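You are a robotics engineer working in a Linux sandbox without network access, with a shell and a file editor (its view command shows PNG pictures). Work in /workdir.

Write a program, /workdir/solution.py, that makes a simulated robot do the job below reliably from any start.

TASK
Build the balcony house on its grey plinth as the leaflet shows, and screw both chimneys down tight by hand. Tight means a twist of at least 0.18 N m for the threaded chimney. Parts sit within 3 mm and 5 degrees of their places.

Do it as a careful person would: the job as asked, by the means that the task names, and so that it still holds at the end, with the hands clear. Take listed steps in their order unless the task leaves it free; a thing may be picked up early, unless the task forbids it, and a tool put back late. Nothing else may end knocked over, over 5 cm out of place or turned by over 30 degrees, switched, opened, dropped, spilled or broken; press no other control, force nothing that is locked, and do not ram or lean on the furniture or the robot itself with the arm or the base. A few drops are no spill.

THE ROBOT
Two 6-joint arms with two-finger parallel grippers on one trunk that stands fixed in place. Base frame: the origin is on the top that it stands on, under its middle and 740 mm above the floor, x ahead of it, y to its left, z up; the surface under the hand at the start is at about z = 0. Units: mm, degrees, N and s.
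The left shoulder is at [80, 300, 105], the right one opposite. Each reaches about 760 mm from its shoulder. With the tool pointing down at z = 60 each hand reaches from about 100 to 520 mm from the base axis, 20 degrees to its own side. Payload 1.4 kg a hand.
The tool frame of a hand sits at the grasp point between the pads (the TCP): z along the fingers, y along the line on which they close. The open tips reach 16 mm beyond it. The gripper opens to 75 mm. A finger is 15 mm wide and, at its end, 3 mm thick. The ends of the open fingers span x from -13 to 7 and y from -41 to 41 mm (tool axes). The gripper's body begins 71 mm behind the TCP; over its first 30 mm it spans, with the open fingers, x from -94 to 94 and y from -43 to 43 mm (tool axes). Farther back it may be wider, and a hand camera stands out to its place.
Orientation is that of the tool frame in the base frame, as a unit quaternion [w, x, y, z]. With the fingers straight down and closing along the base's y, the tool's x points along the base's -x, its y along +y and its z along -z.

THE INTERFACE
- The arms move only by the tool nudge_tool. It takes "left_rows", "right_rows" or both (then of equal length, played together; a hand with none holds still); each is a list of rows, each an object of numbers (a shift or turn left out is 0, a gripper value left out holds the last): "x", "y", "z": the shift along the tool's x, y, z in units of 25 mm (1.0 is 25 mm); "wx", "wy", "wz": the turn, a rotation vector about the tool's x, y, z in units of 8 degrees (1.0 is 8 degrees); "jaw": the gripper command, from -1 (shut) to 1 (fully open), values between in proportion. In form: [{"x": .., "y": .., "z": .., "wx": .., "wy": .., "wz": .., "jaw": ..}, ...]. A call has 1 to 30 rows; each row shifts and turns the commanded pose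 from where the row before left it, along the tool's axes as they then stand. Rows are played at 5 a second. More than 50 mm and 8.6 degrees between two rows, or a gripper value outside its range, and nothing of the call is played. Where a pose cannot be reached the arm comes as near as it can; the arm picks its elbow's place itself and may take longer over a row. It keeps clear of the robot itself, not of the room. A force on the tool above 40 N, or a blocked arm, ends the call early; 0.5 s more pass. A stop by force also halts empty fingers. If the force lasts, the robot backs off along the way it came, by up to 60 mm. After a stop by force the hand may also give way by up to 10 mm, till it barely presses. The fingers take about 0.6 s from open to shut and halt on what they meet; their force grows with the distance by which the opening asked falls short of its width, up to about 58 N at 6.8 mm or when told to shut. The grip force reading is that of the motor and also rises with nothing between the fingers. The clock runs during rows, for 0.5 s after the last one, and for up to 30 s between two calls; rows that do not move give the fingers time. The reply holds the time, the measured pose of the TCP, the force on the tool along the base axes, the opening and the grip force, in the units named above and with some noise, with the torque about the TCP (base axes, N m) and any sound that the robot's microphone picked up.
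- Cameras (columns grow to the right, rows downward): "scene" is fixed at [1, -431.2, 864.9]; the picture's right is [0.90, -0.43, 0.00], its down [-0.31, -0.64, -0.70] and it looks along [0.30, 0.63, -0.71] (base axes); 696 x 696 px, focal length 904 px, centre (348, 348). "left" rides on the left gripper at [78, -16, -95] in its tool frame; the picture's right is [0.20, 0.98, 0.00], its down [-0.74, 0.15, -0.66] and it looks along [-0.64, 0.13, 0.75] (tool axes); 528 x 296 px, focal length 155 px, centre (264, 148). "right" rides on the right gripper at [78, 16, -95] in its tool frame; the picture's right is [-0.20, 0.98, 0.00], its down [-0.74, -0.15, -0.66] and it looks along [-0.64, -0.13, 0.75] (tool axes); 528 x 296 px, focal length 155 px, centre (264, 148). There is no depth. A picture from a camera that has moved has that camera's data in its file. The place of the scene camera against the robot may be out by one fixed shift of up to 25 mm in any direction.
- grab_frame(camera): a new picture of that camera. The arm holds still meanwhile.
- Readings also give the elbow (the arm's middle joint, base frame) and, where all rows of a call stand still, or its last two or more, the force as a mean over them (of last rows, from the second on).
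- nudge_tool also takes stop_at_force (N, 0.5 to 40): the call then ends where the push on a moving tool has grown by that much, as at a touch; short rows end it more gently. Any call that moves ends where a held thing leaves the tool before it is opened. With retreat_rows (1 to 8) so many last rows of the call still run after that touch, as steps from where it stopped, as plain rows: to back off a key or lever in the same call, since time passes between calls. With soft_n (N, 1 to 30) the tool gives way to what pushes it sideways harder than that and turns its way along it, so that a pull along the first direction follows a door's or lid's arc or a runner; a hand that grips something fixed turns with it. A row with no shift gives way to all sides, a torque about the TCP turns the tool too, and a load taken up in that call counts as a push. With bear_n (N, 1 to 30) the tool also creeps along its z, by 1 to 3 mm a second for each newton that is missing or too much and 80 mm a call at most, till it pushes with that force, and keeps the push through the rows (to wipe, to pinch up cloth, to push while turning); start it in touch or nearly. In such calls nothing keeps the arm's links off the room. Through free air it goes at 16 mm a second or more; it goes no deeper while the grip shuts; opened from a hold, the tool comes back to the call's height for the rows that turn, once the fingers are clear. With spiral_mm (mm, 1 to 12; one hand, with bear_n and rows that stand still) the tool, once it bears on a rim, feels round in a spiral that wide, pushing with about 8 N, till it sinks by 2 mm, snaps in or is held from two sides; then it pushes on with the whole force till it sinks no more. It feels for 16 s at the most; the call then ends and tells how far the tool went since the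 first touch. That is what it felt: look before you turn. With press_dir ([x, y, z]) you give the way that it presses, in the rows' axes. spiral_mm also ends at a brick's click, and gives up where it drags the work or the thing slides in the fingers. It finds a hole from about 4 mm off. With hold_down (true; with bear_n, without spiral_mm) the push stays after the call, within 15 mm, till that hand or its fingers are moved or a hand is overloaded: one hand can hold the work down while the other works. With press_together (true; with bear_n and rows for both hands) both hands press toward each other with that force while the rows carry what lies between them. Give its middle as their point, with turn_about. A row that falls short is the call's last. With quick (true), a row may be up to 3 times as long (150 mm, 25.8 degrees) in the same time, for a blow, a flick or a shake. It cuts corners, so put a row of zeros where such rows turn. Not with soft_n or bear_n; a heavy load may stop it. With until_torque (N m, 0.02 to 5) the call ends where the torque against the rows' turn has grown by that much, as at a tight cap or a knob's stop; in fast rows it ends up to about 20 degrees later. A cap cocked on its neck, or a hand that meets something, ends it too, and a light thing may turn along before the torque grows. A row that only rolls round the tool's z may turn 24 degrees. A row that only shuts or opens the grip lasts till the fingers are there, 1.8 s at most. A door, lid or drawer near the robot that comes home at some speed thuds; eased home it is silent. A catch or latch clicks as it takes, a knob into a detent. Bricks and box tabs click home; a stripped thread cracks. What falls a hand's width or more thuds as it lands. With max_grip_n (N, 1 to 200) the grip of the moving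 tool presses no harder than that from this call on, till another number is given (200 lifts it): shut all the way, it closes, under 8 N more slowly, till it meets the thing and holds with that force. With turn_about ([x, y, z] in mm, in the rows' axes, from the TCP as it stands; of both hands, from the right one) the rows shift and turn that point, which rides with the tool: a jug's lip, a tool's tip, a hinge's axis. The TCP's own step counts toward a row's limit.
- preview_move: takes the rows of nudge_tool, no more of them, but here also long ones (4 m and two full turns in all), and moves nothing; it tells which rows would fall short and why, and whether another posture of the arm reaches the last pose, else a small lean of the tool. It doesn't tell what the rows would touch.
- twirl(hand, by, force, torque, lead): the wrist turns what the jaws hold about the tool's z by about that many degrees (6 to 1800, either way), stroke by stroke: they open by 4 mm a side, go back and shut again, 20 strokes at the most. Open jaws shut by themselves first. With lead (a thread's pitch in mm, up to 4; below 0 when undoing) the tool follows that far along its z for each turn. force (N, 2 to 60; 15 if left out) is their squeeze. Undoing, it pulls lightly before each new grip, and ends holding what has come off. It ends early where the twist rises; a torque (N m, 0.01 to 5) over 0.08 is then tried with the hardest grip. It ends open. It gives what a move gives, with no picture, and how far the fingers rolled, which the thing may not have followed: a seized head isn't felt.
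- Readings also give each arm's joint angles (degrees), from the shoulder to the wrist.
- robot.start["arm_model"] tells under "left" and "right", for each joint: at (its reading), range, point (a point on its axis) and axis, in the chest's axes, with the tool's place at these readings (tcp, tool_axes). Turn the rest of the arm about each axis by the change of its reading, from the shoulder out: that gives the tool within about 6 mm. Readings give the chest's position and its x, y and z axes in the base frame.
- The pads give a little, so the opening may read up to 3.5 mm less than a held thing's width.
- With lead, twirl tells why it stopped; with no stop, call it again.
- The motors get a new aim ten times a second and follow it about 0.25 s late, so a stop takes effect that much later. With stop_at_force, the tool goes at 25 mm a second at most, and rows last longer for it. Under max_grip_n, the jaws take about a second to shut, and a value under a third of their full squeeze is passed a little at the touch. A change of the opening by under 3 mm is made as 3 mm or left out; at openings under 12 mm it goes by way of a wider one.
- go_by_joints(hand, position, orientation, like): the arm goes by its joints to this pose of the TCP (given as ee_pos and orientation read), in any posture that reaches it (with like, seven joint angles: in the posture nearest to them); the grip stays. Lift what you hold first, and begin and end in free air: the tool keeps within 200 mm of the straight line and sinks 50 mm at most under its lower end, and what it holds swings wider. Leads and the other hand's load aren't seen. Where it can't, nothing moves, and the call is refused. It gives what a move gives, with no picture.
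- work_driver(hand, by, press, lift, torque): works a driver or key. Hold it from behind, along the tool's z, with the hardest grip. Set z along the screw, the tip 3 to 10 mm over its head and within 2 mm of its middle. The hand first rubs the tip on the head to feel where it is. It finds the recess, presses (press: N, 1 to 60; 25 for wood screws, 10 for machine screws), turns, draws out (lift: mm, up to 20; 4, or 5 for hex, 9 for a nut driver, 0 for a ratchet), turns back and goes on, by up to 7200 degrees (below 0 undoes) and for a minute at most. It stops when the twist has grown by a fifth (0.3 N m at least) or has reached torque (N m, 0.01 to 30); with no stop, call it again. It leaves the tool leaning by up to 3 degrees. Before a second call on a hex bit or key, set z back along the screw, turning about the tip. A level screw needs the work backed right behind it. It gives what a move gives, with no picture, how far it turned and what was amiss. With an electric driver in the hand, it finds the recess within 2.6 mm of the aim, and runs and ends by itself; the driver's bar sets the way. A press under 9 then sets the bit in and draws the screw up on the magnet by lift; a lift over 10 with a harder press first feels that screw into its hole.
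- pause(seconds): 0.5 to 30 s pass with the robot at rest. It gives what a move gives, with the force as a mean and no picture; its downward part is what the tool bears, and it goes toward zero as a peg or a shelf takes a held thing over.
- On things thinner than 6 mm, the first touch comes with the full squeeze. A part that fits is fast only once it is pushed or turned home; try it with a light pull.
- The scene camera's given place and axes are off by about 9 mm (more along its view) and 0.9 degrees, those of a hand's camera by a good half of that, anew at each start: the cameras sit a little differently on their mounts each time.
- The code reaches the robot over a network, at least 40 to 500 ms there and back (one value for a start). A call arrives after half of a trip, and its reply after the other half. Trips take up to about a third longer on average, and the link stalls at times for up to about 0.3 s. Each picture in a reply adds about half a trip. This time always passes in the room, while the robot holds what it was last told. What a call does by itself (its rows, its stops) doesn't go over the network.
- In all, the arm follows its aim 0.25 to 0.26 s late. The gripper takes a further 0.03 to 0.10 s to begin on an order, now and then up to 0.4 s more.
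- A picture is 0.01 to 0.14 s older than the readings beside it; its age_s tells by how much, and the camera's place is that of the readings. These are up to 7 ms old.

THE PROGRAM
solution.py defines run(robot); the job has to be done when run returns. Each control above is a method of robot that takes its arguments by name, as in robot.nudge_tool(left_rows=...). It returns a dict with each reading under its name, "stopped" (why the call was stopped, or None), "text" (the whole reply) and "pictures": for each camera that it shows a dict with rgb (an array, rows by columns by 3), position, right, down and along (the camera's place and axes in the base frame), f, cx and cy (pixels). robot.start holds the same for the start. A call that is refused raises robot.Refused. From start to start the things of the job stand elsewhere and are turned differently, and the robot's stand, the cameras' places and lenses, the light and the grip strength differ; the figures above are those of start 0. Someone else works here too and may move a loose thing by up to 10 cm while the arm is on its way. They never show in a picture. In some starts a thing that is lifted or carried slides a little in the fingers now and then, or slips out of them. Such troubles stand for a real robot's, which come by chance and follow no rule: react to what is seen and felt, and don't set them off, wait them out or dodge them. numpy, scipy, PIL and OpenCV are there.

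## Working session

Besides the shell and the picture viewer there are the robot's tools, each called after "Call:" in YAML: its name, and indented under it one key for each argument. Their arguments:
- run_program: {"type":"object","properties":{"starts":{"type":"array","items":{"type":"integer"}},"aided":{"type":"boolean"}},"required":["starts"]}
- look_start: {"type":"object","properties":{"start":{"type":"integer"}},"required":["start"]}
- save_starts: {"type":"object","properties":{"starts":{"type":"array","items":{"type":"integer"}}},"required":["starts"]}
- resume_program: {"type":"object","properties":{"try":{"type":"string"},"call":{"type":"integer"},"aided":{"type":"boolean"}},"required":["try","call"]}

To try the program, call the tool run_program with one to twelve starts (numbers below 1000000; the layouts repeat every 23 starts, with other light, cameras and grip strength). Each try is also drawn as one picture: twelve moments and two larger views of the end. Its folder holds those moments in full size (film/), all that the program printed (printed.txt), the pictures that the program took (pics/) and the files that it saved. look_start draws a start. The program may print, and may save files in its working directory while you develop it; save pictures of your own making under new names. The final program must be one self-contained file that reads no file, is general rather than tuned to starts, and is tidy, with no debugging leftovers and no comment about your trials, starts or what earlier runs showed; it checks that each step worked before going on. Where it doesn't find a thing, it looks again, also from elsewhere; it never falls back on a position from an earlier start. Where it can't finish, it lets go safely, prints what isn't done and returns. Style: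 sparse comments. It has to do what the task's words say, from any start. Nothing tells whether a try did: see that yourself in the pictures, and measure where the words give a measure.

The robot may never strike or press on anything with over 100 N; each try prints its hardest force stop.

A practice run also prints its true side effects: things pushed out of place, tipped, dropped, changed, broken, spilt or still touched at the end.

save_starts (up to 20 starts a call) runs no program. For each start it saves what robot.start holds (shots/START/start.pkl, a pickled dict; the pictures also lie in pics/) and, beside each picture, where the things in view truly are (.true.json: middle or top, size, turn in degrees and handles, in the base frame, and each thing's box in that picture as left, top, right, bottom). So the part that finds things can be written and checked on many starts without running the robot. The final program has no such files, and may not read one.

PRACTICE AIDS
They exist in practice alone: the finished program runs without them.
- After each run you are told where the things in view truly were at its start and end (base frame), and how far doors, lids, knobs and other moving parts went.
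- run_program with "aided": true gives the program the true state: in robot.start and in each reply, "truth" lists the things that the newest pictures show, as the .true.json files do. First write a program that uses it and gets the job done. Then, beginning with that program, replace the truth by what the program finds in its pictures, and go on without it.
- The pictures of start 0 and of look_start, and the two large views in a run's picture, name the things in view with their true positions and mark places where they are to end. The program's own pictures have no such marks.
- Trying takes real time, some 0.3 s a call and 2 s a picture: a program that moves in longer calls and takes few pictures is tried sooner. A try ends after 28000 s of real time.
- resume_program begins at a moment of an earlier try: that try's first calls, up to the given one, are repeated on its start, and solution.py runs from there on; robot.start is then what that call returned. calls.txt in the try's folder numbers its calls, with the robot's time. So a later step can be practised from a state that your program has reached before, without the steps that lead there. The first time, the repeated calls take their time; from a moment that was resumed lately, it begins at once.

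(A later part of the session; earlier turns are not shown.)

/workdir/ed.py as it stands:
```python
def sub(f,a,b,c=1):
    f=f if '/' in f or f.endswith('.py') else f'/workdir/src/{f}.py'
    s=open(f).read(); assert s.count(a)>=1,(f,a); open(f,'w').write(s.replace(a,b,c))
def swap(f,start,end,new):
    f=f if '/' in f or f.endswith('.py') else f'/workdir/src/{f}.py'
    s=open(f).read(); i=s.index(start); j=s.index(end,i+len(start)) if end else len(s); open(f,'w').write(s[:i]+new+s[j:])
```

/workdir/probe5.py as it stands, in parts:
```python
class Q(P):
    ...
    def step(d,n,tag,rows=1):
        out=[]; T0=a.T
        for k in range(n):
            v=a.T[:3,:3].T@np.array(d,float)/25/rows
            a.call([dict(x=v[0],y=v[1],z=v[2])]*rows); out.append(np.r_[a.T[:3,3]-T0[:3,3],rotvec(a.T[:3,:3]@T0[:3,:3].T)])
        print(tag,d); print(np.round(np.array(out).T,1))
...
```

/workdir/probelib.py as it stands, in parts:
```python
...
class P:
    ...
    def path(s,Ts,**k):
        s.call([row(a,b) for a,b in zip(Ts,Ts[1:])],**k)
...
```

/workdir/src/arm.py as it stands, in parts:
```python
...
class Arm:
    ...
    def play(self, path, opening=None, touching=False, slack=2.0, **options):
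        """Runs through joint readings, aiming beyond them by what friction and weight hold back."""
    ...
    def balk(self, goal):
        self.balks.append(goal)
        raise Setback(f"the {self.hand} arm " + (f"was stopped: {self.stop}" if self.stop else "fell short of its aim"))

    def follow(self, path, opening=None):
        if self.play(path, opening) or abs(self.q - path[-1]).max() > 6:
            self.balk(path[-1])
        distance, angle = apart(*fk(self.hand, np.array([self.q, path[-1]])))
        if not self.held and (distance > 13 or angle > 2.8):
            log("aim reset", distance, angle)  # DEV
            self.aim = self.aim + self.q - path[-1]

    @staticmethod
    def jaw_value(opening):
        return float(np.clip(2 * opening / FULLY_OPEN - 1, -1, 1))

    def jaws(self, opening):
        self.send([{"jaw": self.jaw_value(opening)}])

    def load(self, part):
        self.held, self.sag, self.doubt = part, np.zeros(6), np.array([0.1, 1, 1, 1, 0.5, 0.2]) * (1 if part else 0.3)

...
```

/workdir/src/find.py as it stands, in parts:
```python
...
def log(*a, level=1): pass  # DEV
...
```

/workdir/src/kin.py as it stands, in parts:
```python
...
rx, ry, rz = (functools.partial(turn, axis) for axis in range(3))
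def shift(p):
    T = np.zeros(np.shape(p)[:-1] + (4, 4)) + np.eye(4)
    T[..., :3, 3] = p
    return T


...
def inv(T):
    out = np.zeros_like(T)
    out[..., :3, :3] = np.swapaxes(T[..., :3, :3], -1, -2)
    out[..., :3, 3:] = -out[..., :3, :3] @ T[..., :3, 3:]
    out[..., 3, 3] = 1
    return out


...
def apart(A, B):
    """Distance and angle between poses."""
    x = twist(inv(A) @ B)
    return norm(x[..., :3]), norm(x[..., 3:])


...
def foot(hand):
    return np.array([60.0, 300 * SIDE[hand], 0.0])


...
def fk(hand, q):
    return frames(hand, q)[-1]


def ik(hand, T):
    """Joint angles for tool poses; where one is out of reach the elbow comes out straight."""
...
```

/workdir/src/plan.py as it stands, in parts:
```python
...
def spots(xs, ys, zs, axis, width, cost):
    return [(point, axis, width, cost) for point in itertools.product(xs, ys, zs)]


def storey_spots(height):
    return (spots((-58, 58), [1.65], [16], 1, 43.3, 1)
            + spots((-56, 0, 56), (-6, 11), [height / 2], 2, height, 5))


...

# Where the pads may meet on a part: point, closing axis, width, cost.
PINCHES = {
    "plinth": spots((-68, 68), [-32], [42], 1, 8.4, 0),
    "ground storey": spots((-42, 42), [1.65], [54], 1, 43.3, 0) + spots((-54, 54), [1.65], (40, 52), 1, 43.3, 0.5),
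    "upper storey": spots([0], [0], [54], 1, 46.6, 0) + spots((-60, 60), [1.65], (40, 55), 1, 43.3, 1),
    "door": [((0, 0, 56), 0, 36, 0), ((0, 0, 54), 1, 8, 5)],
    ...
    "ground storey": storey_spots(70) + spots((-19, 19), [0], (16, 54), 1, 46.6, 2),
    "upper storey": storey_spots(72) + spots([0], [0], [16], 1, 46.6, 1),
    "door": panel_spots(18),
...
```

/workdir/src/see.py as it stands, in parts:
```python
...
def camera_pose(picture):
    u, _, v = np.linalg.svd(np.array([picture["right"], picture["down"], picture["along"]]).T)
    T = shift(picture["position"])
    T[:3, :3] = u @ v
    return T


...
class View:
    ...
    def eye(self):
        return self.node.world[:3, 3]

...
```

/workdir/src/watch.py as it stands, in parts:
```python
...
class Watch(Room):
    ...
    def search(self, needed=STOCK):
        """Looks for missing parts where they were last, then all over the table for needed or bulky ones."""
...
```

View /workdir/v/m.jpg

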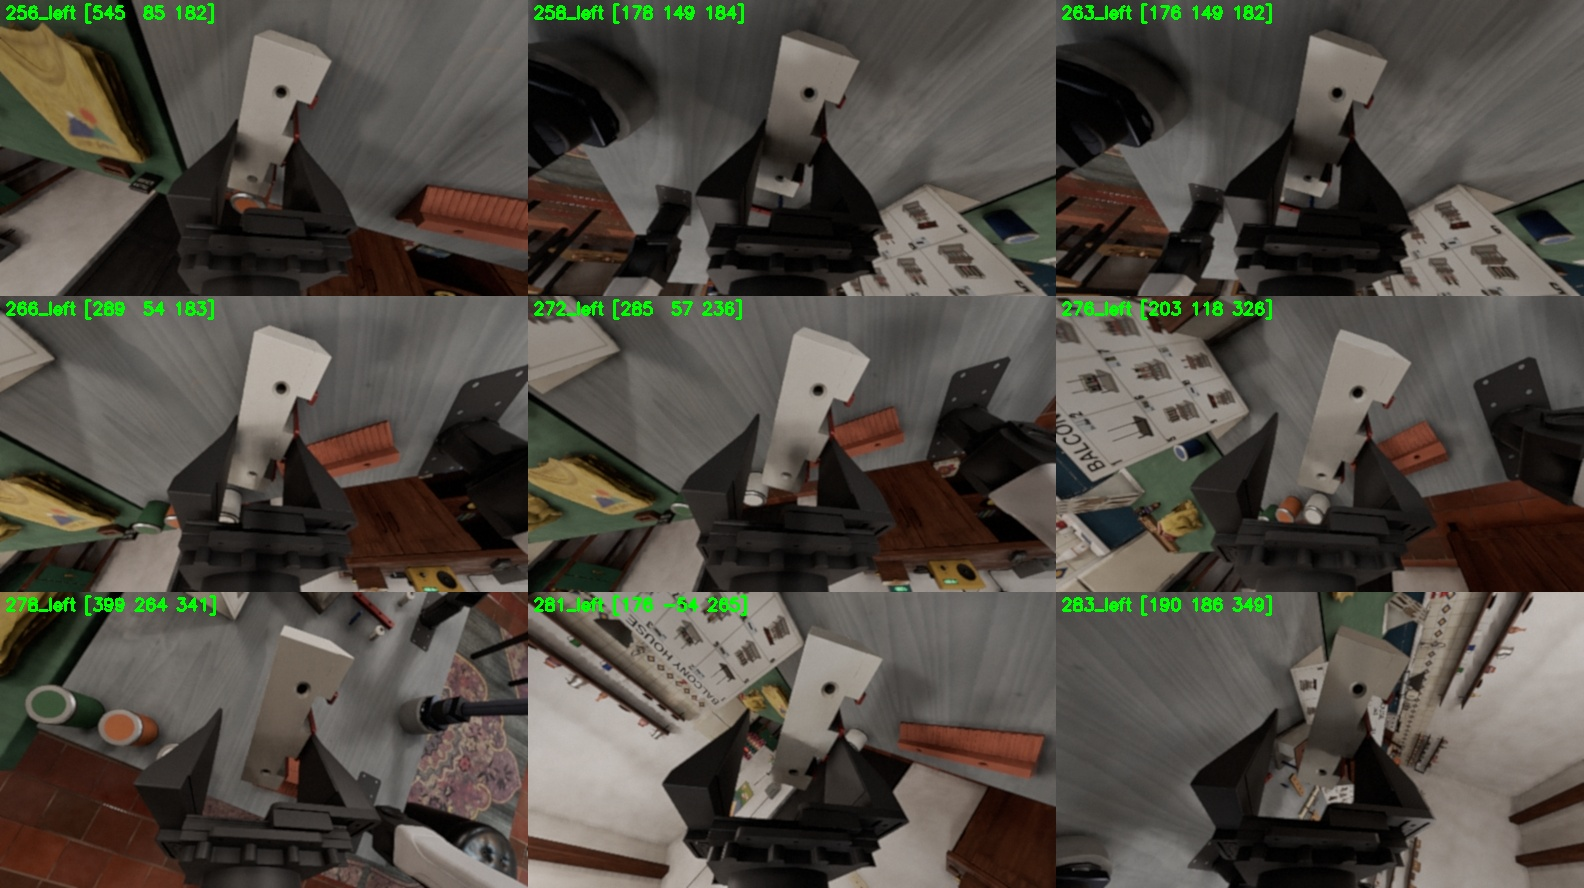

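```bash
cd /workdir && cat > grasp_stats.py <<'EOF'
import glob,re,sys,numpy as np
np.set_printoptions(precision=1,suppress=True,linewidth=200)
rows=[]
for f in sorted(glob.glob('runs/0[12][0-9]_start*/log.txt')):
    if f[5:8] not in ('018','019','020','023'): continue
    cur=None
    for l in open(f):
        m=re.search(r'LEG (.*?) (left|right) (final|\[.*?\]) pinch \[(.*?)\] lean ([\d.]+)',l)
        if m: cur=dict(run=f[5:16],name=m[1],final=m[3]=='final',p=np.array(m[4].split(),float),lean=float(m[5]),holds=[]); rows.append(cur); continue
        if cur is None: continue
        m=re.search(r'\] shut ([\d.]+) ([\d.]+)',l)
        if m and 'w' not in cur: cur['w']=float(m[1])-float(m[2])
        m=re.search(r'\] hold .*? \[(.*?)\]',l)
        if m: cur['holds'].append(np.array(m[1].split(),float))
import collections
G=collections.defaultdict(list)
for r in rows:
    if r['holds']: G[r['name'],tuple(np.round(abs(r['p'])).astype(int).tolist())].append(r)
for k,v in sorted(G.items()):
    H=np.array([r['holds'][0] for r in v]); w=np.array([r['w'] for r in v])
    print(k,len(v),'dw',np.array([w.min(),w.mean(),w.max()]),'hold rms',np.sqrt((H**2).mean(0)))
for k in G:
    if k[0]=='upper storey' and k[1][0]==0 or k[0]=='ground storey' and k[1][0]==42 and len(sys.argv)>1:
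        for r in G[k]: print(r['run'],k[0][:3],r['final'],r['lean'],round(r['w'],1),r['holds'][0],r['holds'][-1])
EOF
python grasp_stats.py; python - <<'EOF'
import cv2,numpy as np
T=[cv2.resize(cv2.imread(f'/workdir/runs/025_start85/pics/{n}_left.png')[20:240,170:390],(520,520),interpolation=cv2.INTER_CUBIC) for n in (250,256,258,266,272,278)]
cv2.imwrite('/workdir/v/m.jpg',np.clip(np.vstack([np.hstack(T[:3]),np.hstack(T[3:])])*1.5,0,255))
EOF
```

```text
('baluster', (0, 0, 22)) 162 dw [-1.4 -1.1 -0.4] hold rms [1.3 0.1 1.1 0.1 0.9 0.1]
('baluster', (1, 0, 20)) 1 dw [-0.7 -0.7 -0.7] hold rms [0.2 0.  0.1 0.1 0.1 0.1]
('baluster', (4, 0, 24)) 13 dw [-1.4 -1.2 -1.1] hold rms [0.6 0.1 1.8 0.1 5.2 0.1]
('chimney', (0, 0, 20)) 84 dw [-1.4 -1.2 -1. ] hold rms [1.  0.2 1.4 0.2 0.7 0.2]
('door', (0, 0, 56)) 47 dw [-1.2 -1.  -0.7] hold rms [1.7 0.1 1.  0.3 1.8 0.4]
('door', (0, 6, 52)) 1 dw [-1.4 -1.4 -1.4] hold rms [1.1 0.  0.8 0.2 0.6 0.1]
('door', (11, 0, 31)) 1 dw [-1. -1. -1.] hold rms [0.6 0.1 1.1 0.1 0.9 0. ]
('floor', (0, 38, 15)) 13 dw [-0.8 -0.6 -0.5] hold rms [0.6 0.1 0.6 0.3 0.3 0.3]
('floor', (0, 38, 17)) 45 dw [-1.2 -1.  -0.8] hold rms [0.9 0.2 0.8 0.3 0.2 0.3]
('floor', (36, 38, 15)) 1 dw [-0.6 -0.6 -0.6] hold rms [0.9 0.  0.1 0.1 0.3 0.3]
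('floor', (36, 38, 17)) 3 dw [-1.1 -1.1 -1. ] hold rms [0.4 0.1 0.8 0.1 0.1 0.4]
('floor', (66, 38, 9)) 1 dw [-0.3 -0.3 -0.3] hold rms [6.2 0.7 1.2 1.5 0.3 0.6]
('ground storey', (42, 2, 54)) 33 dw [-0.8 -0.3  2.3] hold rms [0.7 0.3 1.  0.3 0.4 0.3]
('ground storey', (54, 2, 40)) 38 dw [-0.8 -0.6  0.2] hold rms [1.2 0.2 1.  0.4 0.7 0.4]
('ground storey', (54, 2, 52)) 18 dw [-0.8 -0.5  0.5] hold rms [1.3 0.2 1.3 0.6 0.7 0.4]
('handrail', (0, 0, 8)) 30 dw [-1.2 -1.  -0.8] hold rms [1.2 0.3 1.7 0.4 1.1 0.3]
('handrail', (0, 0, 10)) 8 dw [-1.4 -1.2 -1. ] hold rms [1.5 0.2 1.7 0.3 0.9 0.2]
('handrail', (36, 0, 8)) 6 dw [-1.2 -1.1 -0.9] hold rms [1.3 0.1 0.9 0.1 0.3 0.3]
('handrail', (36, 0, 10)) 4 dw [-1.4 -1.2 -1.1] hold rms [0.9 0.1 0.5 0.3 0.6 0.4]
('roof', (0, 0, 29)) 4 dw [-0.7 -0.7 -0.6] hold rms [0.7 0.2 1.3 0.2 0.4 0.1]
('roof', (0, 0, 32)) 40 dw [-1.  -0.6  0.5] hold rms [1.6 0.2 1.3 0.5 0.5 0.3]
('roof', (22, 0, 32)) 5 dw [-0.9 -0.6 -0.5] hold rms [1.1 0.2 1.4 0.2 0.6 0.2]
('shutter', (0, 0, 54)) 4 dw [-1.  -0.9 -0.8] hold rms [1.1 0.1 0.4 0.3 0.5 0.2]
('shutter', (0, 0, 56)) 100 dw [-1.2 -0.9 -0.6] hold rms [1.6 0.1 1.2 0.3 0.8 0.3]
('shutter', (0, 3, 12)) 1 dw [-1.1 -1.1 -1.1] hold rms [0.4 0.  0.8 0.  1.5 0.2]
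('shutter', (0, 3, 52)) 2 dw [-1.2 -1.1 -1. ] hold rms [0.5 0.1 1.1 0.1 0.7 0.4]
('shutter', (0, 6, 52)) 5 dw [-1.5 -1.3 -1.2] hold rms [0.9 0.1 0.6 0.2 0.4 0.2]
('upper storey', (0, 0, 54)) 32 dw [-1.2 -0.7  0.8] hold rms [1.1 0.2 1.6 0.4 0.3 0.8]
('upper storey', (56, 11, 36)) 3 dw [-0.4 -0.3 -0.2] hold rms [0.8 0.1 1.1 0.1 0.2 0.4]
('upper storey', (58, 2, 16)) 1 dw [2.7 2.7 2.7] hold rms [0.  1.4 0.3 0.2 0.3 0.4]
('upper storey', (60, 2, 40)) 51 dw [-0.9 -0.5  2.9] hold rms [1.7 0.3 1.1 0.3 0.4 0.2]
('upper storey', (60, 2, 55)) 9 dw [-0.7  0.1  2.6] hold rms [1.4 0.6 4.1 0.5 2.3 0.3]
018_start1/ upp False 28.0 -0.6 [ 1.4 -0.1 -1.   0.1 -0.3 -0.2] [ 1.3 -0.1 -0.8  0.1 -0.5 -0.3]
018_start19 upp False 7.0 -0.7 [ 0.5  0.1  0.2 -0.1  0.4  0.5] [ 0.5  0.1  0.1 -0.2  0.4  0.6]
018_start3/ upp False 180.0 -0.6 [-0.2  0.1 -1.  -0.1  0.3  0.2] [-0.2  0.  -0.9  0.   0.4  0.1]
018_start4/ upp False 49.0 -1.1 [0.8 0.1 0.1 0.1 0.5 0.4] [ 0.6  0.2 -0.3  0.2  0.   0.4]
018_start7/ upp False 42.0 -1.2 [-1.9 -0.1 -2.8 -0.4  0.  -0.3] [-1.9 -0.1 -2.8 -0.4 -0.3 -0.3]
018_start8/ upp False 0.0 -0.5 [-0.8 -0.1  1.   0.1  0.1 -0. ] [-0.7 -0.1  1.3  0.1  0.1 -0.1]
019_start26 upp False 28.0 -0.6 [-0.6  0.1  1.1 -0.4 -0.3  0.2] [-0.6  0.1  1.4 -0.6 -0.3  0.2]
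019_start31 upp False 0.0 -0.6 [-0.8  0.  -0.2 -0.   0.   0. ] [-0.8  0.  -0.2  0.1 -0.   0. ]
019_start32 upp False 7.0 -0.6 [-1.2 -0.2  1.1  0.   0.2  0.2] [-1.2 -0.2  1.5  0.1  0.5  0.1]
019_start36 upp False 42.0 -1.0 [ 0.3 -0.1  0.3  0.3 -0.1  0.3] [ 0.3 -0.2  0.1  0.4 -0.1  0.4]
019_start38 upp False 28.0 -0.4 [-2.   0.1  0.3 -0.2  0.1 -0.3] [-2.   0.1  0.3 -0.3 -0.1 -0.3]
019_start39 upp False 0.0 0.8 [-2.7  0.3  3.2 -1.  -0.8  2.9] [-2.9  0.2  3.3 -1.6 -1.1  3.1]
019_start47 upp False 35.0 -1.0 [-1.   0.2 -1.7  0.7 -0.1 -0.1] [-0.9  0.2 -1.7  0.6 -0.1 -0.1]
020_start42 upp False 7.0 -0.7 [-0.8  0.1 -1.3 -0.  -0.   0.2] [-0.7  0.2 -1.5 -0.3 -0.1  0.3]
020_start45 upp False 0.0 -0.6 [-1.3  0.  -0.3 -0.2  0.1  0.1] [-2.2 -0.2  6.8 -0.3 -7.3 -1.4]
020_start45 upp False 7.0 -0.6 [-0.1 -0.1 -1.9 -0.1 -0.1  0.3] [-0.1 -0.  -2.2 -0.2  0.2  0.5]
020_start46 upp False 0.0 -0.7 [-1.4 -0.   2.4 -0.1 -0.2  0.1] [-1.4 -0.   2.5 -0.2 -0.2  0.1]
020_start50 upp False 42.0 -1.1 [-1.1 -0.4 -1.8  0.3  0.   0.9] [-1.2 -0.1 -1.8  0.2 -0.   0.7]
020_start53 upp False 35.0 -0.4 [ 0.  -0.3 -3.  -0.1 -0.6 -0.4] [ 0.  -0.3 -3.  -0.  -0.6 -0.6]
020_start57 upp False 14.0 -0.6 [ 0.6  0.1  1.3  0.  -0.5  0.2] [ 0.6  0.1  1.3  0.  -0.5  0.2]
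020_start57 upp False 0.0 -0.7 [-1.2  0.   0.4 -0.1 -0.1 -0.1] [-1.2  0.   0.4 -0.1 -0.1 -0.1]
020_start57 upp False 0.0 -0.6 [-0.2 -0.1 -2.1 -0.2  0.1 -0. ] [-0.1  0.  -2.2 -0.3  0.1 -0. ]
020_start59 upp False 42.0 -0.9 [ 0.3 -0.5  0.5  0.2  0.3  0.2] [ 0.4 -0.6  0.7  0.2  0.4  0.3]
023_start61 upp False 28.0 -0.4 [ 0.5 -0.2  1.8 -0.  -0.2 -0.5] [ 0.5 -0.1  1.8 -0.1 -0.2 -0.5]
023_start62 upp False 0.0 -0.2 [-1.6  0.5  3.4  0.1  0.1  3.3] [-1.6  0.7  5.1 -1.2  0.1  2.6]
023_start72 upp False 21.0 -0.5 [ 0.  -0.   1.3  0.2 -0.  -0.1] [-0.1 -0.   1.5  0.4 -0.1 -0. ]
023_start73 upp False 42.0 -0.9 [-0.9  0.1  0.6 -0.1  0.2  0.3] [-0.5  0.8 -0.5  1.1  0.6  0.2]
023_start76 upp False 42.0 -1.0 [ 0.2 -0.   0.9 -0.3  0.1 -0.1] [-0.  -0.1  1.1 -0.2 -0.1  0.1]
023_start77 upp False 0.0 -0.7 [ 0.1  0.  -0.4 -1.1  0.1 -0.4] [ 0.2 -0.1 -0.2 -1.   0.3 -0.3]
023_start78 upp False 14.0 -0.6 [-0.6 -0.  -1.  -0.1 -0.2  0.4] [-0.6  0.1 -0.8 -0.2 -0.2  0.4]
023_start80 upp False 21.0 -0.8 [-1.3 -0.1  0.6  0.1  0.1 -0.1] [-1.3 -0.1  0.5  0.2  0.1 -0.1]
023_start81 upp False 35.0 -1.0 [-2.  -0.2 -1.4 -0.2 -0.2  0.8] [-2.  -0.3 -1.6 -0.1 -0.2  0.6][ WARN:0@0.115] global loadsave.cpp:1063 imwrite_ Unsupported depth image for selected encoder is fallbacked to CV_8U.
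```

View /workdir/v/m.jpg

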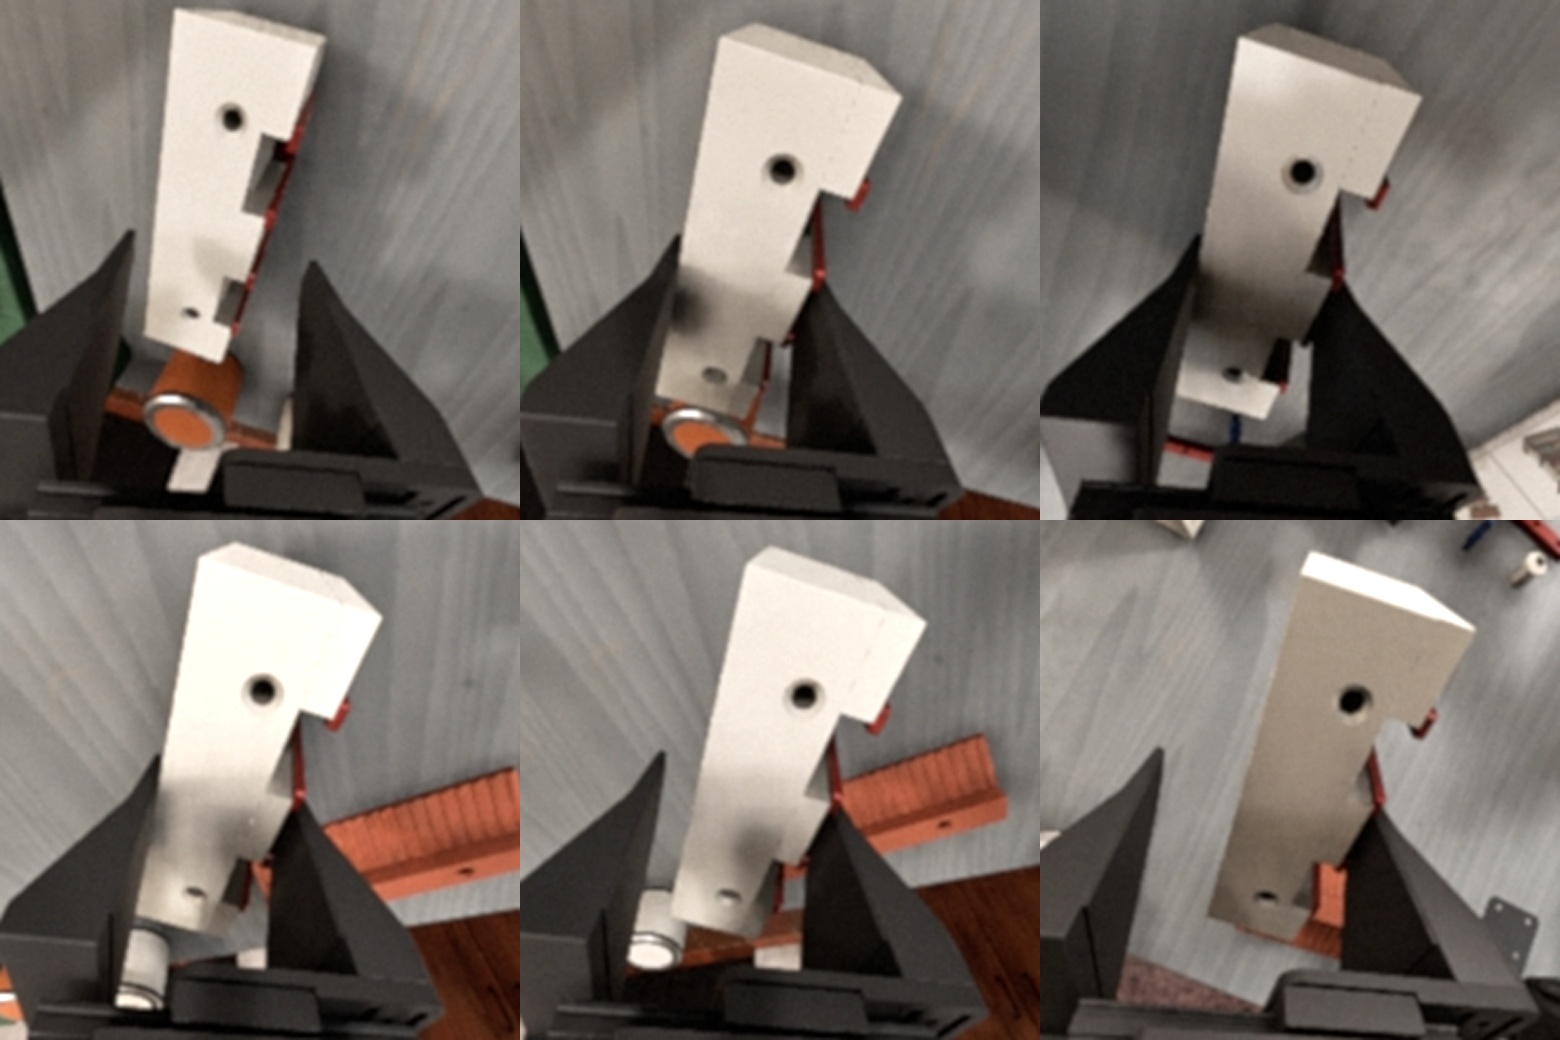

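```bash
cd /workdir && tail -n 150 runs/025_start85/calls.txt | awk '{printf "%s:%s%s ", $1,$2,substr($4,1,1)}'; echo; sed -n 305,337p src/plan.py; sed -n 1,104p src/kin.py | grep -n "LOW\|HIGH" ; python - <<'EOF'
import glob,json,numpy as np
fs=sorted(glob.glob('/workdir/runs/025_start85/pics/*.json'),key=lambda s:int(s.split('/')[-1].split('_')[0]))
for f in fs[-75:]:
    j=json.load(open(f)); print(f.split('/')[-1][:-5],'' if 'scene' in f else np.round(j['position']).astype(int),end='; ')
EOF
```

```text
1103:2740.9g 1104:2746.0n 1105:2746.4g 1106:2755.6n 1107:2756.0g 1108:2758.9n 1109:2759.3g 1110:2761.9n 1111:2762.4g 1112:2766.2n 1113:2766.5g 1114:2770.4n 1115:2770.8g 1116:2776.7n 1117:2777.1g 1118:2788.8n 1119:2789.2g 1120:2794.0n 1121:2794.5g 1122:2801.5n 1123:2803.6n 1124:2803.9g 1125:2807.0n 1126:2807.3g 1127:2810.5n 1128:2810.9g 1129:2815.4n 1130:2815.8g 1131:2824.9n 1132:2825.2g 1133:2832.3n 1134:2834.2n 1135:2834.6g 1136:2838.0n 1137:2838.4g 1138:2843.6n 1139:2843.9g 1140:2851.7n 1141:2852.1g 1142:2858.1n 1143:2858.5g 1144:2864.8n 1145:2865.2g 1146:2868.2n 1147:2868.6g 1148:2871.6n 1149:2872.0g 1150:2876.6n 1151:2876.9g 1152:2882.9n 1153:2883.3g 1154:2885.9n 1155:2886.3g 1156:2889.3n 1157:2889.6g 1158:2895.7n 1159:2896.2g 1160:2899.6n 1161:2900.0g 1162:2906.0n 1163:2906.4g 1164:2916.0n 1165:2916.4g 1166:2923.3n 1167:2923.7g 1168:2924.2g 1169:2927.9n 1170:2928.3g 1171:2930.8n 1172:2931.2g 1173:2934.4n 1174:2934.8g 1175:2937.1n 1176:2937.5g 1177:2942.6n 1178:2943.0g 1179:2948.0n 1180:2948.4g 1181:2959.3n 1182:2959.7g 1183:2963.6n 1184:2963.9g 1185:2968.0n 1186:2968.4g 1187:2969.0g 1188:2976.0n 1189:2977.1n 1190:2977.4g 1191:2979.9n 1192:2980.4g 1193:2983.8n 1194:2984.2g 1195:2992.3n 1196:2992.6g 1197:2995.5n 1198:2995.9g 1199:2999.5n 1200:2999.9g 1201:3003.5n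 1202:3004.0g 1203:3018.5n 1204:3018.8g 1205:3019.4g 1206:3021.9n 1207:3022.3g 1208:3027.1n 1209:3027.5g 1210:3030.3n 1211:3030.6g 1212:3041.2n 1213:3041.7g 1214:3044.3n 1215:3044.8g 1216:3049.7n 1217:3050.0g 1218:3052.8n 1219:3053.1g 1220:3057.5n 1221:3057.9g 1222:3064.6n 1223:3065.0g 1224:3072.8n 1225:3073.1g 1226:3076.4n 1227:3076.8g 1228:3082.9n 1229:3083.2g 1230:3083.7g 1231:3089.4n 1232:3089.8g 1233:3094.3n 1234:3094.6g 1235:3095.3g 1236:3100.3n 1237:3100.7g 1238:3111.6n 1239:3111.9g 1240:3118.0n 1241:3118.4g 1242:3122.4n 1243:3122.8g 1244:3128.0n 1245:3128.3g 1246:3130.6n 1247:3131.0g 1248:3136.8n 1249:3138.1n 1250:3139.4n 1251:3140.7n 1252:3142.1n 
            cost, least = np.zeros(len(i)), np.full(len(i), AMPLE)
            for height in np.roll(np.linspace(rise, 0, math.ceil(rise / 28) + 1), 1):
                q = arm.joints(backed(flat[i], height))
                here = (6 / (leeway(q).clip(0) + 2) + q[:, 1].clip(25) / 20 - 1.25
                        + sum(9 * (abs(q - balk).max(1) < 10) for balk in arm.balks))
                alive = leeway(q) > 0
                if alive.any():
                    own, *others = self.clearances(arm, q[alive], opening[i[alive]], obstacles)
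                    here[alive] -= 2 * own.clip(None, 0)
                    least[alive] = np.min([least[alive], own + AMPLE, *others], 0)
                cost = np.maximum(cost, here)
                i, cost, least = (x[alive & (least > 0)] for x in (i, cost, least))
            if len(i):
                among_clutter = -gaps(apply_all(flat[i], centres[bulky]), radii[bulky], self.clutter(), 0)
                costs[i] = cost + 8 / (least + 2) + 15 * (flat[i, 2, 2] + 0.55).clip(0) + 0.7 * among_clutter
        return costs.reshape(tools.shape[:-2])

    def low_route(self, arm, goal):
        """A way that keeps the held part level and near the free table, so that it can't fall far."""
        load, obstacles, ends = carried(arm), self.obstacles(arm), np.array([arm.tool, goal])
        points, D = apply_all(ends, load), goal @ inv(arm.tool)
        (here, there), lows = points.mean(1) * (1, 1, 0), points[..., 2].min(1)
        levels = np.sort(np.r_[lows, np.arange(CARRY_HEIGHT, 285, 28)])
        swivel = math.degrees(math.atan2(D[1, 0] - D[0, 1], D[0, 0] + D[1, 1]))
        tilt = rotvec((rz(-swivel) @ D)[:3, :3])
        for yaw in (swivel, swivel - math.copysign(360, swivel)):
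            last = int(max(norm(there - here) / 30, math.hypot(yaw, norm(tilt)) / 7.5)) + 2
            cells = np.intp(lattice(range(last + 1), range(-6, 7), range(len(levels)))).reshape(-1, 3)
            share = cells[:, :1] / last
            tools = rz(yaw * share[:, 0]) @ turned_about(0 * UP, tilt * share) @ arm.tool
            wanted = here + share * (there - here) + 28 * cells[:, 1:2] * unit(np.cross(UP, there - here))
            tools[:, :3, 3] = wanted - tools[:, :3, :3] @ load.mean(0)
            tools[:, 2, 3] = levels[cells[:, 2]] - (tools[:, 2, :3] @ load.T).min(1)
19:LOW = np.array([-148.0, -88.0, 2.0, -88.0, 2.0, -118.0])
20:HIGH = np.array([173.0, 118.0, 175.0, 88.0, 178.0, 118.0])
1134_right [  24 -590  361]; 1136_right [ 282 -506  377]; 1138_scene ; 1140_left [123 196 300]; 1142_left [218  64 336]; 1144_left [165 -74 330]; 1146_left [ 31  87 289]; 1148_left [182 182 352]; 1150_scene ; 1152_left [232 432 271]; 1154_left [357 196 348]; 1157_left [243 241 321]; 1159_left [414 205 358]; 1161_left [403  96 298]; 1163_scene ; 1165_left [271 242 427]; 1168_left [344 181 350]; 1170_left [223 482 336]; 1172_scene ; 1174_left [317 464 311]; 1176_left [233 654 296]; 1178_left [256 471 261]; 1180_left [482 478 336]; 1182_left [382 571 367]; 1184_scene ; 1186_left [113 404 296]; 1188_left [319 500 301]; 1190_left [298 459 374]; 1192_left [ 44 598 355]; 1194_left [276 440 361]; 1196_scene ; 1198_right [ 391 -367  274]; 1200_right [311 -14 325]; 1201_scene ; 1203_right [ 367 -328  306]; 1205_right [ 378 -367  352]; 1207_right [ 297 -324  246]; 1209_right [ 279 -478  234]; 1211_right [ 345 -368  319]; 1213_scene ; 1215_right [ 288 -440  248]; 1217_right [ 342 -310  303]; 1219_right [ 348 -398  303]; 1220_right [ 348 -398  303]; 1223_right [ 373 -408  348]; 1225_right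 [ 414 -346  385]; 1227_scene ; 1229_right [ 336 -442  355]; 1231_right [ 368 -331  354]; 1233_right [ 356 -316  286]; 1235_right [ 366 -454  395]; 1237_right [ 145 -450  240]; 1238_right [ 145 -450  240]; 1240_right [ 262 -491  288]; 1242_right [ 265 -445  323]; 1244_right [ 413 -542  326]; 1246_right [ 384 -203  327]; 1248_right [ 275 -353  331]; 1250_right [ 236 -290  294]; 1252_right [ 264 -478  252]; 1254_right [ 280 -333  342]; 1256_scene ; 1258_right [ 315 -468  324]; 1260_right [ 356 -668  386]; 1262_right [ 511 -379  301]; 1263_right [ 511 -379  301]; 1265_right [ 159 -608  267]; 1267_right [ 319 -469  336]; 1268_right [ 319 -469  336]; 1270_scene ; 1272_left [393  83 329]; 1274_left [247 -44 337]; 1276_left [293  62 277]; 1278_left [224  34 307]; 1280_left [281 179 303]; 
```

```bash
cd /workdir && python - <<'EOF'
import glob,json,numpy as np,cv2,sys
sys.path.insert(0,'src')
from see import *
T=[cv2.imread('runs/025_start85/film/11_3142s.png'),cv2.imread('runs/025_start85/pics/1270_scene.png')]
cv2.imwrite('v/m.jpg',np.hstack([cv2.resize(t,(600,600)) for t in T]))
fs=sorted(glob.glob('/workdir/runs/025_start85/pics/*left.json'),key=lambda s:int(s.split('/')[-1].split('_')[0]))
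print(open(fs[-1]).read())
M=np.eye(4); M[:3,3]=(78,-16,-95); R=np.array([[0.20,0.98,0.0],[-0.74,0.15,-0.66],[-0.64,0.13,0.75]]).T; u,_,v=np.linalg.svd(R); M[:3,:3]=u@v
for f in fs[-8:]:
    j=json.load(open(f)); print(f.split('/')[-1], np.round(ik('left',camera_pose(j)@inv(M))))
for r in (290,380): print(r, np.round(ik('left',shift(foot('left')) @ rz(70) @ shift((r, 0, 285)) @ ry(145))))
EOF
```

```text
{"position": [281.0, 178.8, 303.2], "right": [0.4204, 0.1763, 0.8901], "down": [-0.7379, -0.5044, 0.4483], "along": [0.5279, -0.8453, -0.082], "f": 154.6, "cx": 264.0, "cy": 148.0, "age_s": 0.099}
1190_left.json [-57. -26. 103.  51.  97.  91.]
1192_left.json [-66.  -7.  89.  70. 105. -92.]
1194_left.json [  -1.  -20.  113.   73.  133. -111.]
1272_left.json [ 13.  12.  88.  70.  52. 100.]
1274_left.json [ 49. -13. 107.  26. 111.  96.]
1276_left.json [41. 30. 44. 78. 88.  5.]
1278_left.json [ 76.  22.  68.  62. 149. -38.]
1280_left.json [ 59. -19. 115.  20. 127. -67.]
290 [-70.  -9.  79.  75.  90.   0.]
380 [-70.  11.  58.  76.  90.   0.]
```

View /workdir/v/m.jpg

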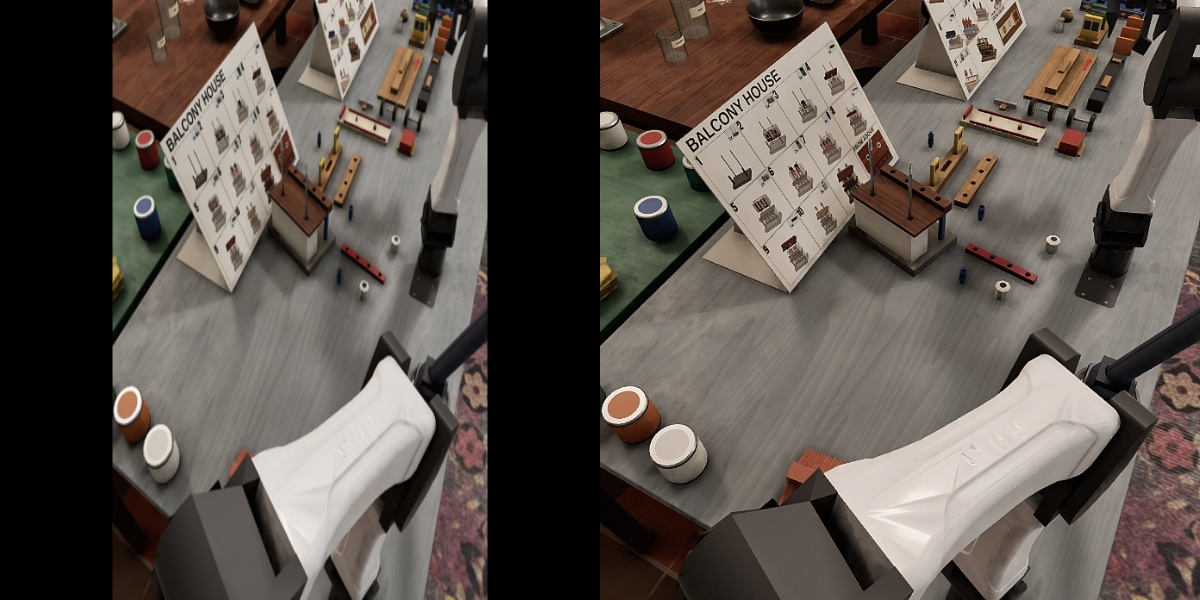

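```bash
cd /workdir && cat > solution.py <<'EOF'
def run(robot):
    print(robot.start["text"])
    print(robot.nudge_tool(left_rows=[{"x": 0.0}, {"x": 0.0}])["text"])
EOF
```

```text
(no output)
```

Call:
resume_program:
  try: "025_start85"
  call: 1248

```text
start 85: the program ran to its end; ended at 3138 s after 1 calls; force stops 0; side effects: house upper on the floor; picture: runs/026_start85/film.png
truly, at the start (base frame, mm): house plinth middle [423.0, -189.0, 106.0], turned 11.0 degrees; ground storey middle [250.0, 163.0, 35.0], turned 5.0 degrees; balcony floor middle [195.0, 9.0, 9.0], turned -62.0 degrees; upper storey middle [581.0, 168.0, 36.0], turned -96.0 degrees; tiled roof middle [256.0, 286.0, 18.0], turned 6.0 degrees; house door middle [430.0, -405.0, 38.0], turned -90.0 degrees; balcony shutter middle [430.0, -347.0, 38.0], turned -90.0 degrees; balcony shutter middle [430.0, -463.0, 38.0], turned -90.0 degrees; baluster middle [504.0, -323.0, 20.0], turned 152.0 degrees; baluster middle [310.0, -303.0, 20.0], turned 42.0 degrees; baluster middle [278.0, -139.0, 20.0], turned 172.0 degrees; baluster middle [496.0, -470.0, 20.0], turned 22.0 degrees; handrail middle [233.0, -208.0, 6.0], turned 171.0 degrees; threaded chimney middle [206.0, -141.0, 15.0], turned -26.0 degrees; threaded chimney middle [163.0, -286.0, 15.0], turned 88.0 degrees; lacquer tin middle [490.0, 345.0, 31.0], turned -90.0 degrees
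truly, at the end (base frame, mm): house plinth middle [424.0, -192.0, 106.0], turned -17.0 degrees; ground storey middle [432.0, -165.0, 55.0], turned -16.0 degrees; balcony floor middle [424.0, -187.0, 99.0], turned -16.0 degrees; upper storey middle [332.0, 1033.0, -717.0], turned 25.0 degrees; tiled roof middle [256.0, 286.0, 18.0], turned 6.0 degrees; balcony shutter middle [430.0, -347.0, 38.0], turned -90.0 degrees; balcony shutter middle [430.0, -463.0, 38.0], turned -90.0 degrees; baluster middle [310.0, -303.0, 20.0], turned 42.0 degrees; baluster middle [278.0, -139.0, 20.0], turned 172.0 degrees; baluster middle [496.0, -470.0, 20.0], turned 22.0 degrees; handrail middle [233.0, -208.0, 6.0], turned 171.0 degrees; threaded chimney middle [206.0, -141.0, 15.0], turned -26.0 degrees; threaded chimney middle [163.0, -286.0, 15.0], turned 88.0 degrees; bus bonnet middle [222.0, -605.0, 14.0], turned -90.0 degrees; wheel set middle [225.0, -688.0, 20.0], turned -90.0 degrees; wheel set middle [317.0, -688.0, 20.0], turned -90.0 degrees
clock: 3136.8
left_ee_pos: [173.0, 582.1, 310.5]
left_orientation: [0.258, -0.528, 0.78, 0.216]
left_force: [-1.0, -0.4, -0.1]
left_wrist_torque: [0.01, 0.01, -0.01]
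left_gripper_width: 74.7
left_grip_force: 0.0
left_joint angles: [-65.3, -6.6, 0.0, 71.9, 75.7, 95.4, 0.9]
left_elbow: [55.9, 290.0, 367.0]
right_ee_pos: [161.3, -574.6, 290.1]
right_orientation: [0.247, 0.53, 0.788, -0.19]
right_force: [0.1, 0.3, 0.2]
right_wrist_torque: [0.0, 0.01, 0.02]
right_gripper_width: 74.7
right_grip_force: 0.2
right_joint angles: [-68.6, -9.0, 0.0, 78.0, 74.7, 91.6, -1.3]
right_elbow: [52.2, -279.9, 366.0]
left joints allow a turn about the tool's z of: [120.0, -120.0]
chest position: [-0.1, 0.1, 104.9]
chest axes: [[1.0, 0.0, 0.0], [0.0, 1.0, 0.0], [0.0, 0.0, 1.0]]
clock: 3138.1
left_ee_pos: [173.0, 582.1, 310.5]
left_orientation: [0.258, -0.528, 0.78, 0.216]
left_force: [0.9, -0.1, -0.9]
left_mean force: [0.07, -0.76, -0.88]
left_wrist_torque: [-0.01, 0.04, -0.02]
left_gripper_width: 74.7
left_grip_force: 0.1
left_joint angles: [-65.3, -6.6, 0.0, 71.9, 75.7, 95.4, 0.9]
left_elbow: [55.9, 290.0, 367.0]
right_ee_pos: [161.3, -574.6, 290.1]
right_orientation: [0.247, 0.53, 0.788, -0.19]
right_force: [-0.3, -0.3, -0.6]
right_mean force: [0.41, -0.04, -0.08]
right_wrist_torque: [0.04, 0.03, 0.02]
right_gripper_width: 74.7
right_grip_force: 0.2
right_joint angles: [-68.6, -9.0, 0.0, 78.0, 74.7, 91.6, -1.3]
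right_elbow: [52.2, -279.9, 366.0]
left joints allow a turn about the tool's z of: [120.0, -120.0]
chest position: [-0.1, 0.1, 104.9]
chest axes: [[1.0, 0.0, 0.0], [0.0, 1.0, 0.0], [0.0, 0.0, 1.0]]
```

```bash
cd /workdir && cp old/solution_025.py solution.py; grep -h "HEARD\|aim reset\|STOPPED" runs/0{18,19,20,23}_start*/log.txt | cut -d']' -f2- | sed 's/[0-9.]\+/N/g' | sort | uniq -c | sort -rn | head -20
```

```text
     43  STOPPED stopped in row N (left hand): the torque grew by the amount asked; the commanded pose is now the measured one
     36  STOPPED stopped in row N (right hand): the torque grew by the amount asked; the commanded pose is now the measured one
     17  HEARD right hand out of reach, approached as far as the arm can: row N (row N: the arm would meet the robot's body; short by N mm and N degrees)
     14  HEARD right hand out of reach, approached as far as the arm can: row N (row N: the arm would meet the other arm; short by N mm and N degrees)
      9  STOPPED stopped in row N (left hand): the held thing left the tool; the commanded pose is now the measured one
      9  HEARD heard: thud
      6  STOPPED stopped in row N (right hand): the held thing left the tool; the commanded pose is now the measured one
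      4  aim reset N N
      3  HEARD the left forearm leant on something, up to N N
      2  HEARD left hand out of reach, approached as far as the arm can: row N (row N: the arm would meet the robot's body; short by N mm and N degrees)
      2  HEARD left hand out of reach, approached as far as the arm can: row N (row N: the arm would meet the other arm; short by N mm and N degrees)
      1  STOPPED stopped in row N (left hand): the arm was blocked; the commanded pose is now the measured one
      1  HEARD left hand out of reach, approached as far as the arm can: row N (row N: joint N at its end (N is at the shoulder); short by N mm and N degrees)
```

```bash
cd /workdir && grep -c "leant\|would meet\|blocked" runs/0{18,19,20,23}_start*/log.txt | grep -v ":0"; grep "aim reset" runs/0{19,20,23}_start*/log.txt; cat > /tmp/e3.py <<'EOF'
import sys; sys.path.insert(0,'/workdir')
from ed import *
swap('arm','    def follow(self, path, opening=None):','    @staticmethod','''    def follow(self, path, opening=None):
        """Plays a path through free air, where a miss at its end shows that the aim is out of step."""
        if self.play(path, opening):
            self.balk(path[-1])
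        distance, angle = apart(*fk(self.hand, np.array([self.q, path[-1]])))
        astray = abs(self.q - path[-1]).max() > 6
        if astray or not self.held and (distance > 13 or angle > 2.8):
            log("aim reset", distance, angle)  # DEV
            self.aim = self.aim + self.q - path[-1]
        if astray:
            self.balk(path[-1])

''')
sub('plan','''    "upper storey": spots([0], [0], [54], 1, 46.6, 0) +''','''    "upper storey": spots((-15, 15), [0], [54], 1, 46.6, 0) +''')
sub('plan','''storey_spots(72) + spots([0], [0], [16], 1, 46.6, 1)''','''storey_spots(72) + spots((-15, 15), [0], [16], 1, 46.6, 1)''')
sub('plan','''# Where the pads may meet on a part: point, closing axis, width, cost.
''','''# Where the pads may meet on a part: point, closing axis, width, cost. Between two frames a finger would wedge.
''')
EOF
python /tmp/e3.py; sed -n 50,90p dry.py
```

```text
runs/018_start1/log.txt:13
runs/018_start11/log.txt:4
runs/018_start19/log.txt:1
runs/018_start5/log.txt:2
runs/018_start8/log.txt:16
runs/020_start48/log.txt:2
runs/023_start62/log.txt:1
runs/019_start37/log.txt:[251 411s cpu32] aim reset 10.4 3.04
runs/019_start37/log.txt:[274 440s cpu33] aim reset 17.17 2.77
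runs/019_start47/log.txt:[147 264s cpu23] aim reset 12.05 3.25
runs/019_start47/log.txt:[197 327s cpu24] aim reset 19.4 3.45
    return f"{p.name[:3].upper() if leg.final else p.name[:3]}{a.hand[0]}"+(f"(w{leg.width:.0f} {l0:.0f}>{lean:.0f} up{np.round(leg.rest[2,:3]).astype(int)})" if R.dbg[3] else f"{lean:.0f}")+f"{'F'*int(leg.width<9)}{'T%d'%R.dbg[2] if R.dbg[2] else ''}"+(f"[{R.dbg[0]}]" if R.dbg[0]>3 else '')+'^'*len(NOTES)
def site(R,out):
    pl=R.named('plinth')[0]
    if not R.handy(pl,6):
        d=R.plan_drag(pl); R.reserved=[h for T in d.path for h in hulls('plinth',T)[:1]]+[capsule(np.eye(4),d.path[-1][:3,3],d.arm.foot,45)]
        while True:
            b=[p for p in R.loose() if p.name not in('door','shutter') and sweep_gaps(d.path[None,1:],p)[0]<8]
            if not b: break
            out.append(move(R,R.next_leg(b[0]),0))
        out.append(f"DRAG{apart(d.path[0],d.path[-1])[0]:.0f}/{apart(d.path[0],d.path[-1])[1]:.0f}"); pl.T=d.path[-1]; R.reserved=R.reserved[-2:]
def do(R,s,out,p=None):
    pl=R.named('plinth')[0]; goal=R.named(s.host)[0].world@shift(s.seat); p=p or min([p for p in R.loose() if p.name==s.name],key=lambda p:norm(p.middle-goal[:3,3]))
    for k in range(8):
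        leg=R.next_leg(p,raised(goal,s.release),s.entry-s.release+OVER); out.append(move(R,leg,s.entry-s.release+OVER))
        if leg.final: p.parent=pl; p.T=inv(pl.world)@goal; return
    raise Setback('cycle')
if __name__=='__main__':
  for st in eval(sys.argv[1]):
    R=room(st); t=time.time(); out=[]
    try:
        site(R,out)
        for s in STEPS:
            if any(p.name==s.name for p in R.loose()): do(R,s,out)
    except Setback as e: out.append('!!!! '+str(e))
    print(st,f'{time.time()-t:.0f}s rows {R.rows} rt {R.tt:.1f} n{len(out)} low{np.mean(np.array(R.hs)<45):.2f}',' '.join(out),flush=True)
```

```bash
cd /workdir && grep -B7 -A8 "leant\|would meet\|blocked" runs/023_start62/log.txt | cut -c1-230; echo; grep -B5 -A4 "leant\|would meet\|blocked" runs/020_start48/log.txt | cut -c1-230
```

```text
[107 227s cpu28] dragged [-0.32  0.3  -1.37 -0.3  -0.45  3.26] 9.0
[111 230s cpu28] house [-1.3  -1.92  1.25  0.25  0.49  0.64] [0.8] [array([  0.78, 251.77]), array([  0.8, 351.9])]
[111 230s cpu28] LEG ground storey right final pinch [-54.     1.65  40.  ] lean 56.0 [ 0.   16.87  0.    0.  ]
[113 237s cpu29] refind ground storey [ 0.7   0.07 -0.    0.02 -0.07 -0.06] [0.79 0.75] [ 0.79  0.81 92.57]
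[115 238s cpu29] refind ground storey [-0.33 -0.23  0.01 -0.07  0.04 -0.08] [0.7] [ 0.7   0.7  96.31]
[123 245s cpu29] at grasp [-1.5   0.65 -0.15  0.36 -0.01  0.85] [0.66 0.71 1.33]
[124 246s cpu29] shut 42.6 43.3 [-0.42  1.92  1.  ]
[125 247s cpu29] HEARD right hand out of reach, approached as far as the arm can: row 1 (row 1: the arm would meet the robot's body; short by 11.0 mm and 1.0 degrees)
     hold try 0 0.82 84.55 [-0.37 -0.3  -0.5   0.5   1.26 -0.45]
[126 247s cpu29] hold ground storey [ 0.28 -0.3   0.29  0.5   1.26 -0.45] [3.1] [array([ 0.82, 84.55])]
[129 252s cpu29] house [1.11 0.42 0.12 0.14 0.01 0.01] [0.8] [array([ 0.76, 74.63]), array([  0.81, 347.93])]
     hold try 0 0.81 88.15 [ 0.05 -0.01  0.81 -0.01  0.25  0.06]
[129 252s cpu29] hold ground storey [ 0.26 -0.28  1.03  0.43  0.43 -0.51] [3.12] [array([ 0.81, 87.76]), array([ 0.78, 99.94])]
[137 257s cpu29] house [ 0.2  -0.08 -0.03 -0.01 -0.   -0.01] [0.81] [array([  0.72, 114.58]), array([  0.83, 335.75])]
     hold try 0 0.78 87.65 [0.02 0.03 0.08 0.06 0.72 0.18]
[137 257s cpu29] hold ground storey [ 0.25 -0.17  1.01  0.32  0.3  -0.58] [2.97] [array([ 0.77, 87.71]), array([ 0.7, 96.8])]

     reading baluster [array([9.88, 0.68]), array([6.97, 0.48])]
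     locate baluster [0.87 0.86 0.86 0.85] [(0.69, array([216., 218.,   7.])), (0.68, array([216., 218.,   7.]))]
[456 682s cpu48] located baluster 0.69 [216.37 217.87   6.34] [0.71 0.71 0.  ] 0.0 0
[456 682s cpu48] searched [284.51 182.25  25.  ] []
[456 682s cpu48] SHOVE baluster [216.37 217.87   6.34] [20.84 58.94  0.  ] right [201.51 192.77  20.58] [ 0.6   0.49 -0.63]
[463 706s cpu48] HEARD right hand out of reach, approached as far as the arm can: row 12 (row 12: the arm would meet the robot's body; short by 4.0 mm and 0.0 degrees)
[464 707s cpu48] HEARD right hand out of reach, approached as far as the arm can: row 1 (row 1: the arm would meet the robot's body; short by 27.0 mm and 0.0 degrees)
[464 707s cpu48] SETBACK the baluster lay where it could not be gripped
[464 707s cpu48] vs truth flo -10,3,-0/0 | han -11,3,-1/0 | chi -11,0,0/-22 | gro -10,2,-0/0 | roo -14,3,-0/1 | chi -9,1,0/-22 | pli -11,2,0/0 | bal -9,2,-0 | upp -10,2,-0/0 | bal -9,2,-0 | shu -10,2,-1/1 | shu -11,2,-1/0 | bal -1
     still moving [0.73 0.14]
     still moving [1.32 0.14]
```

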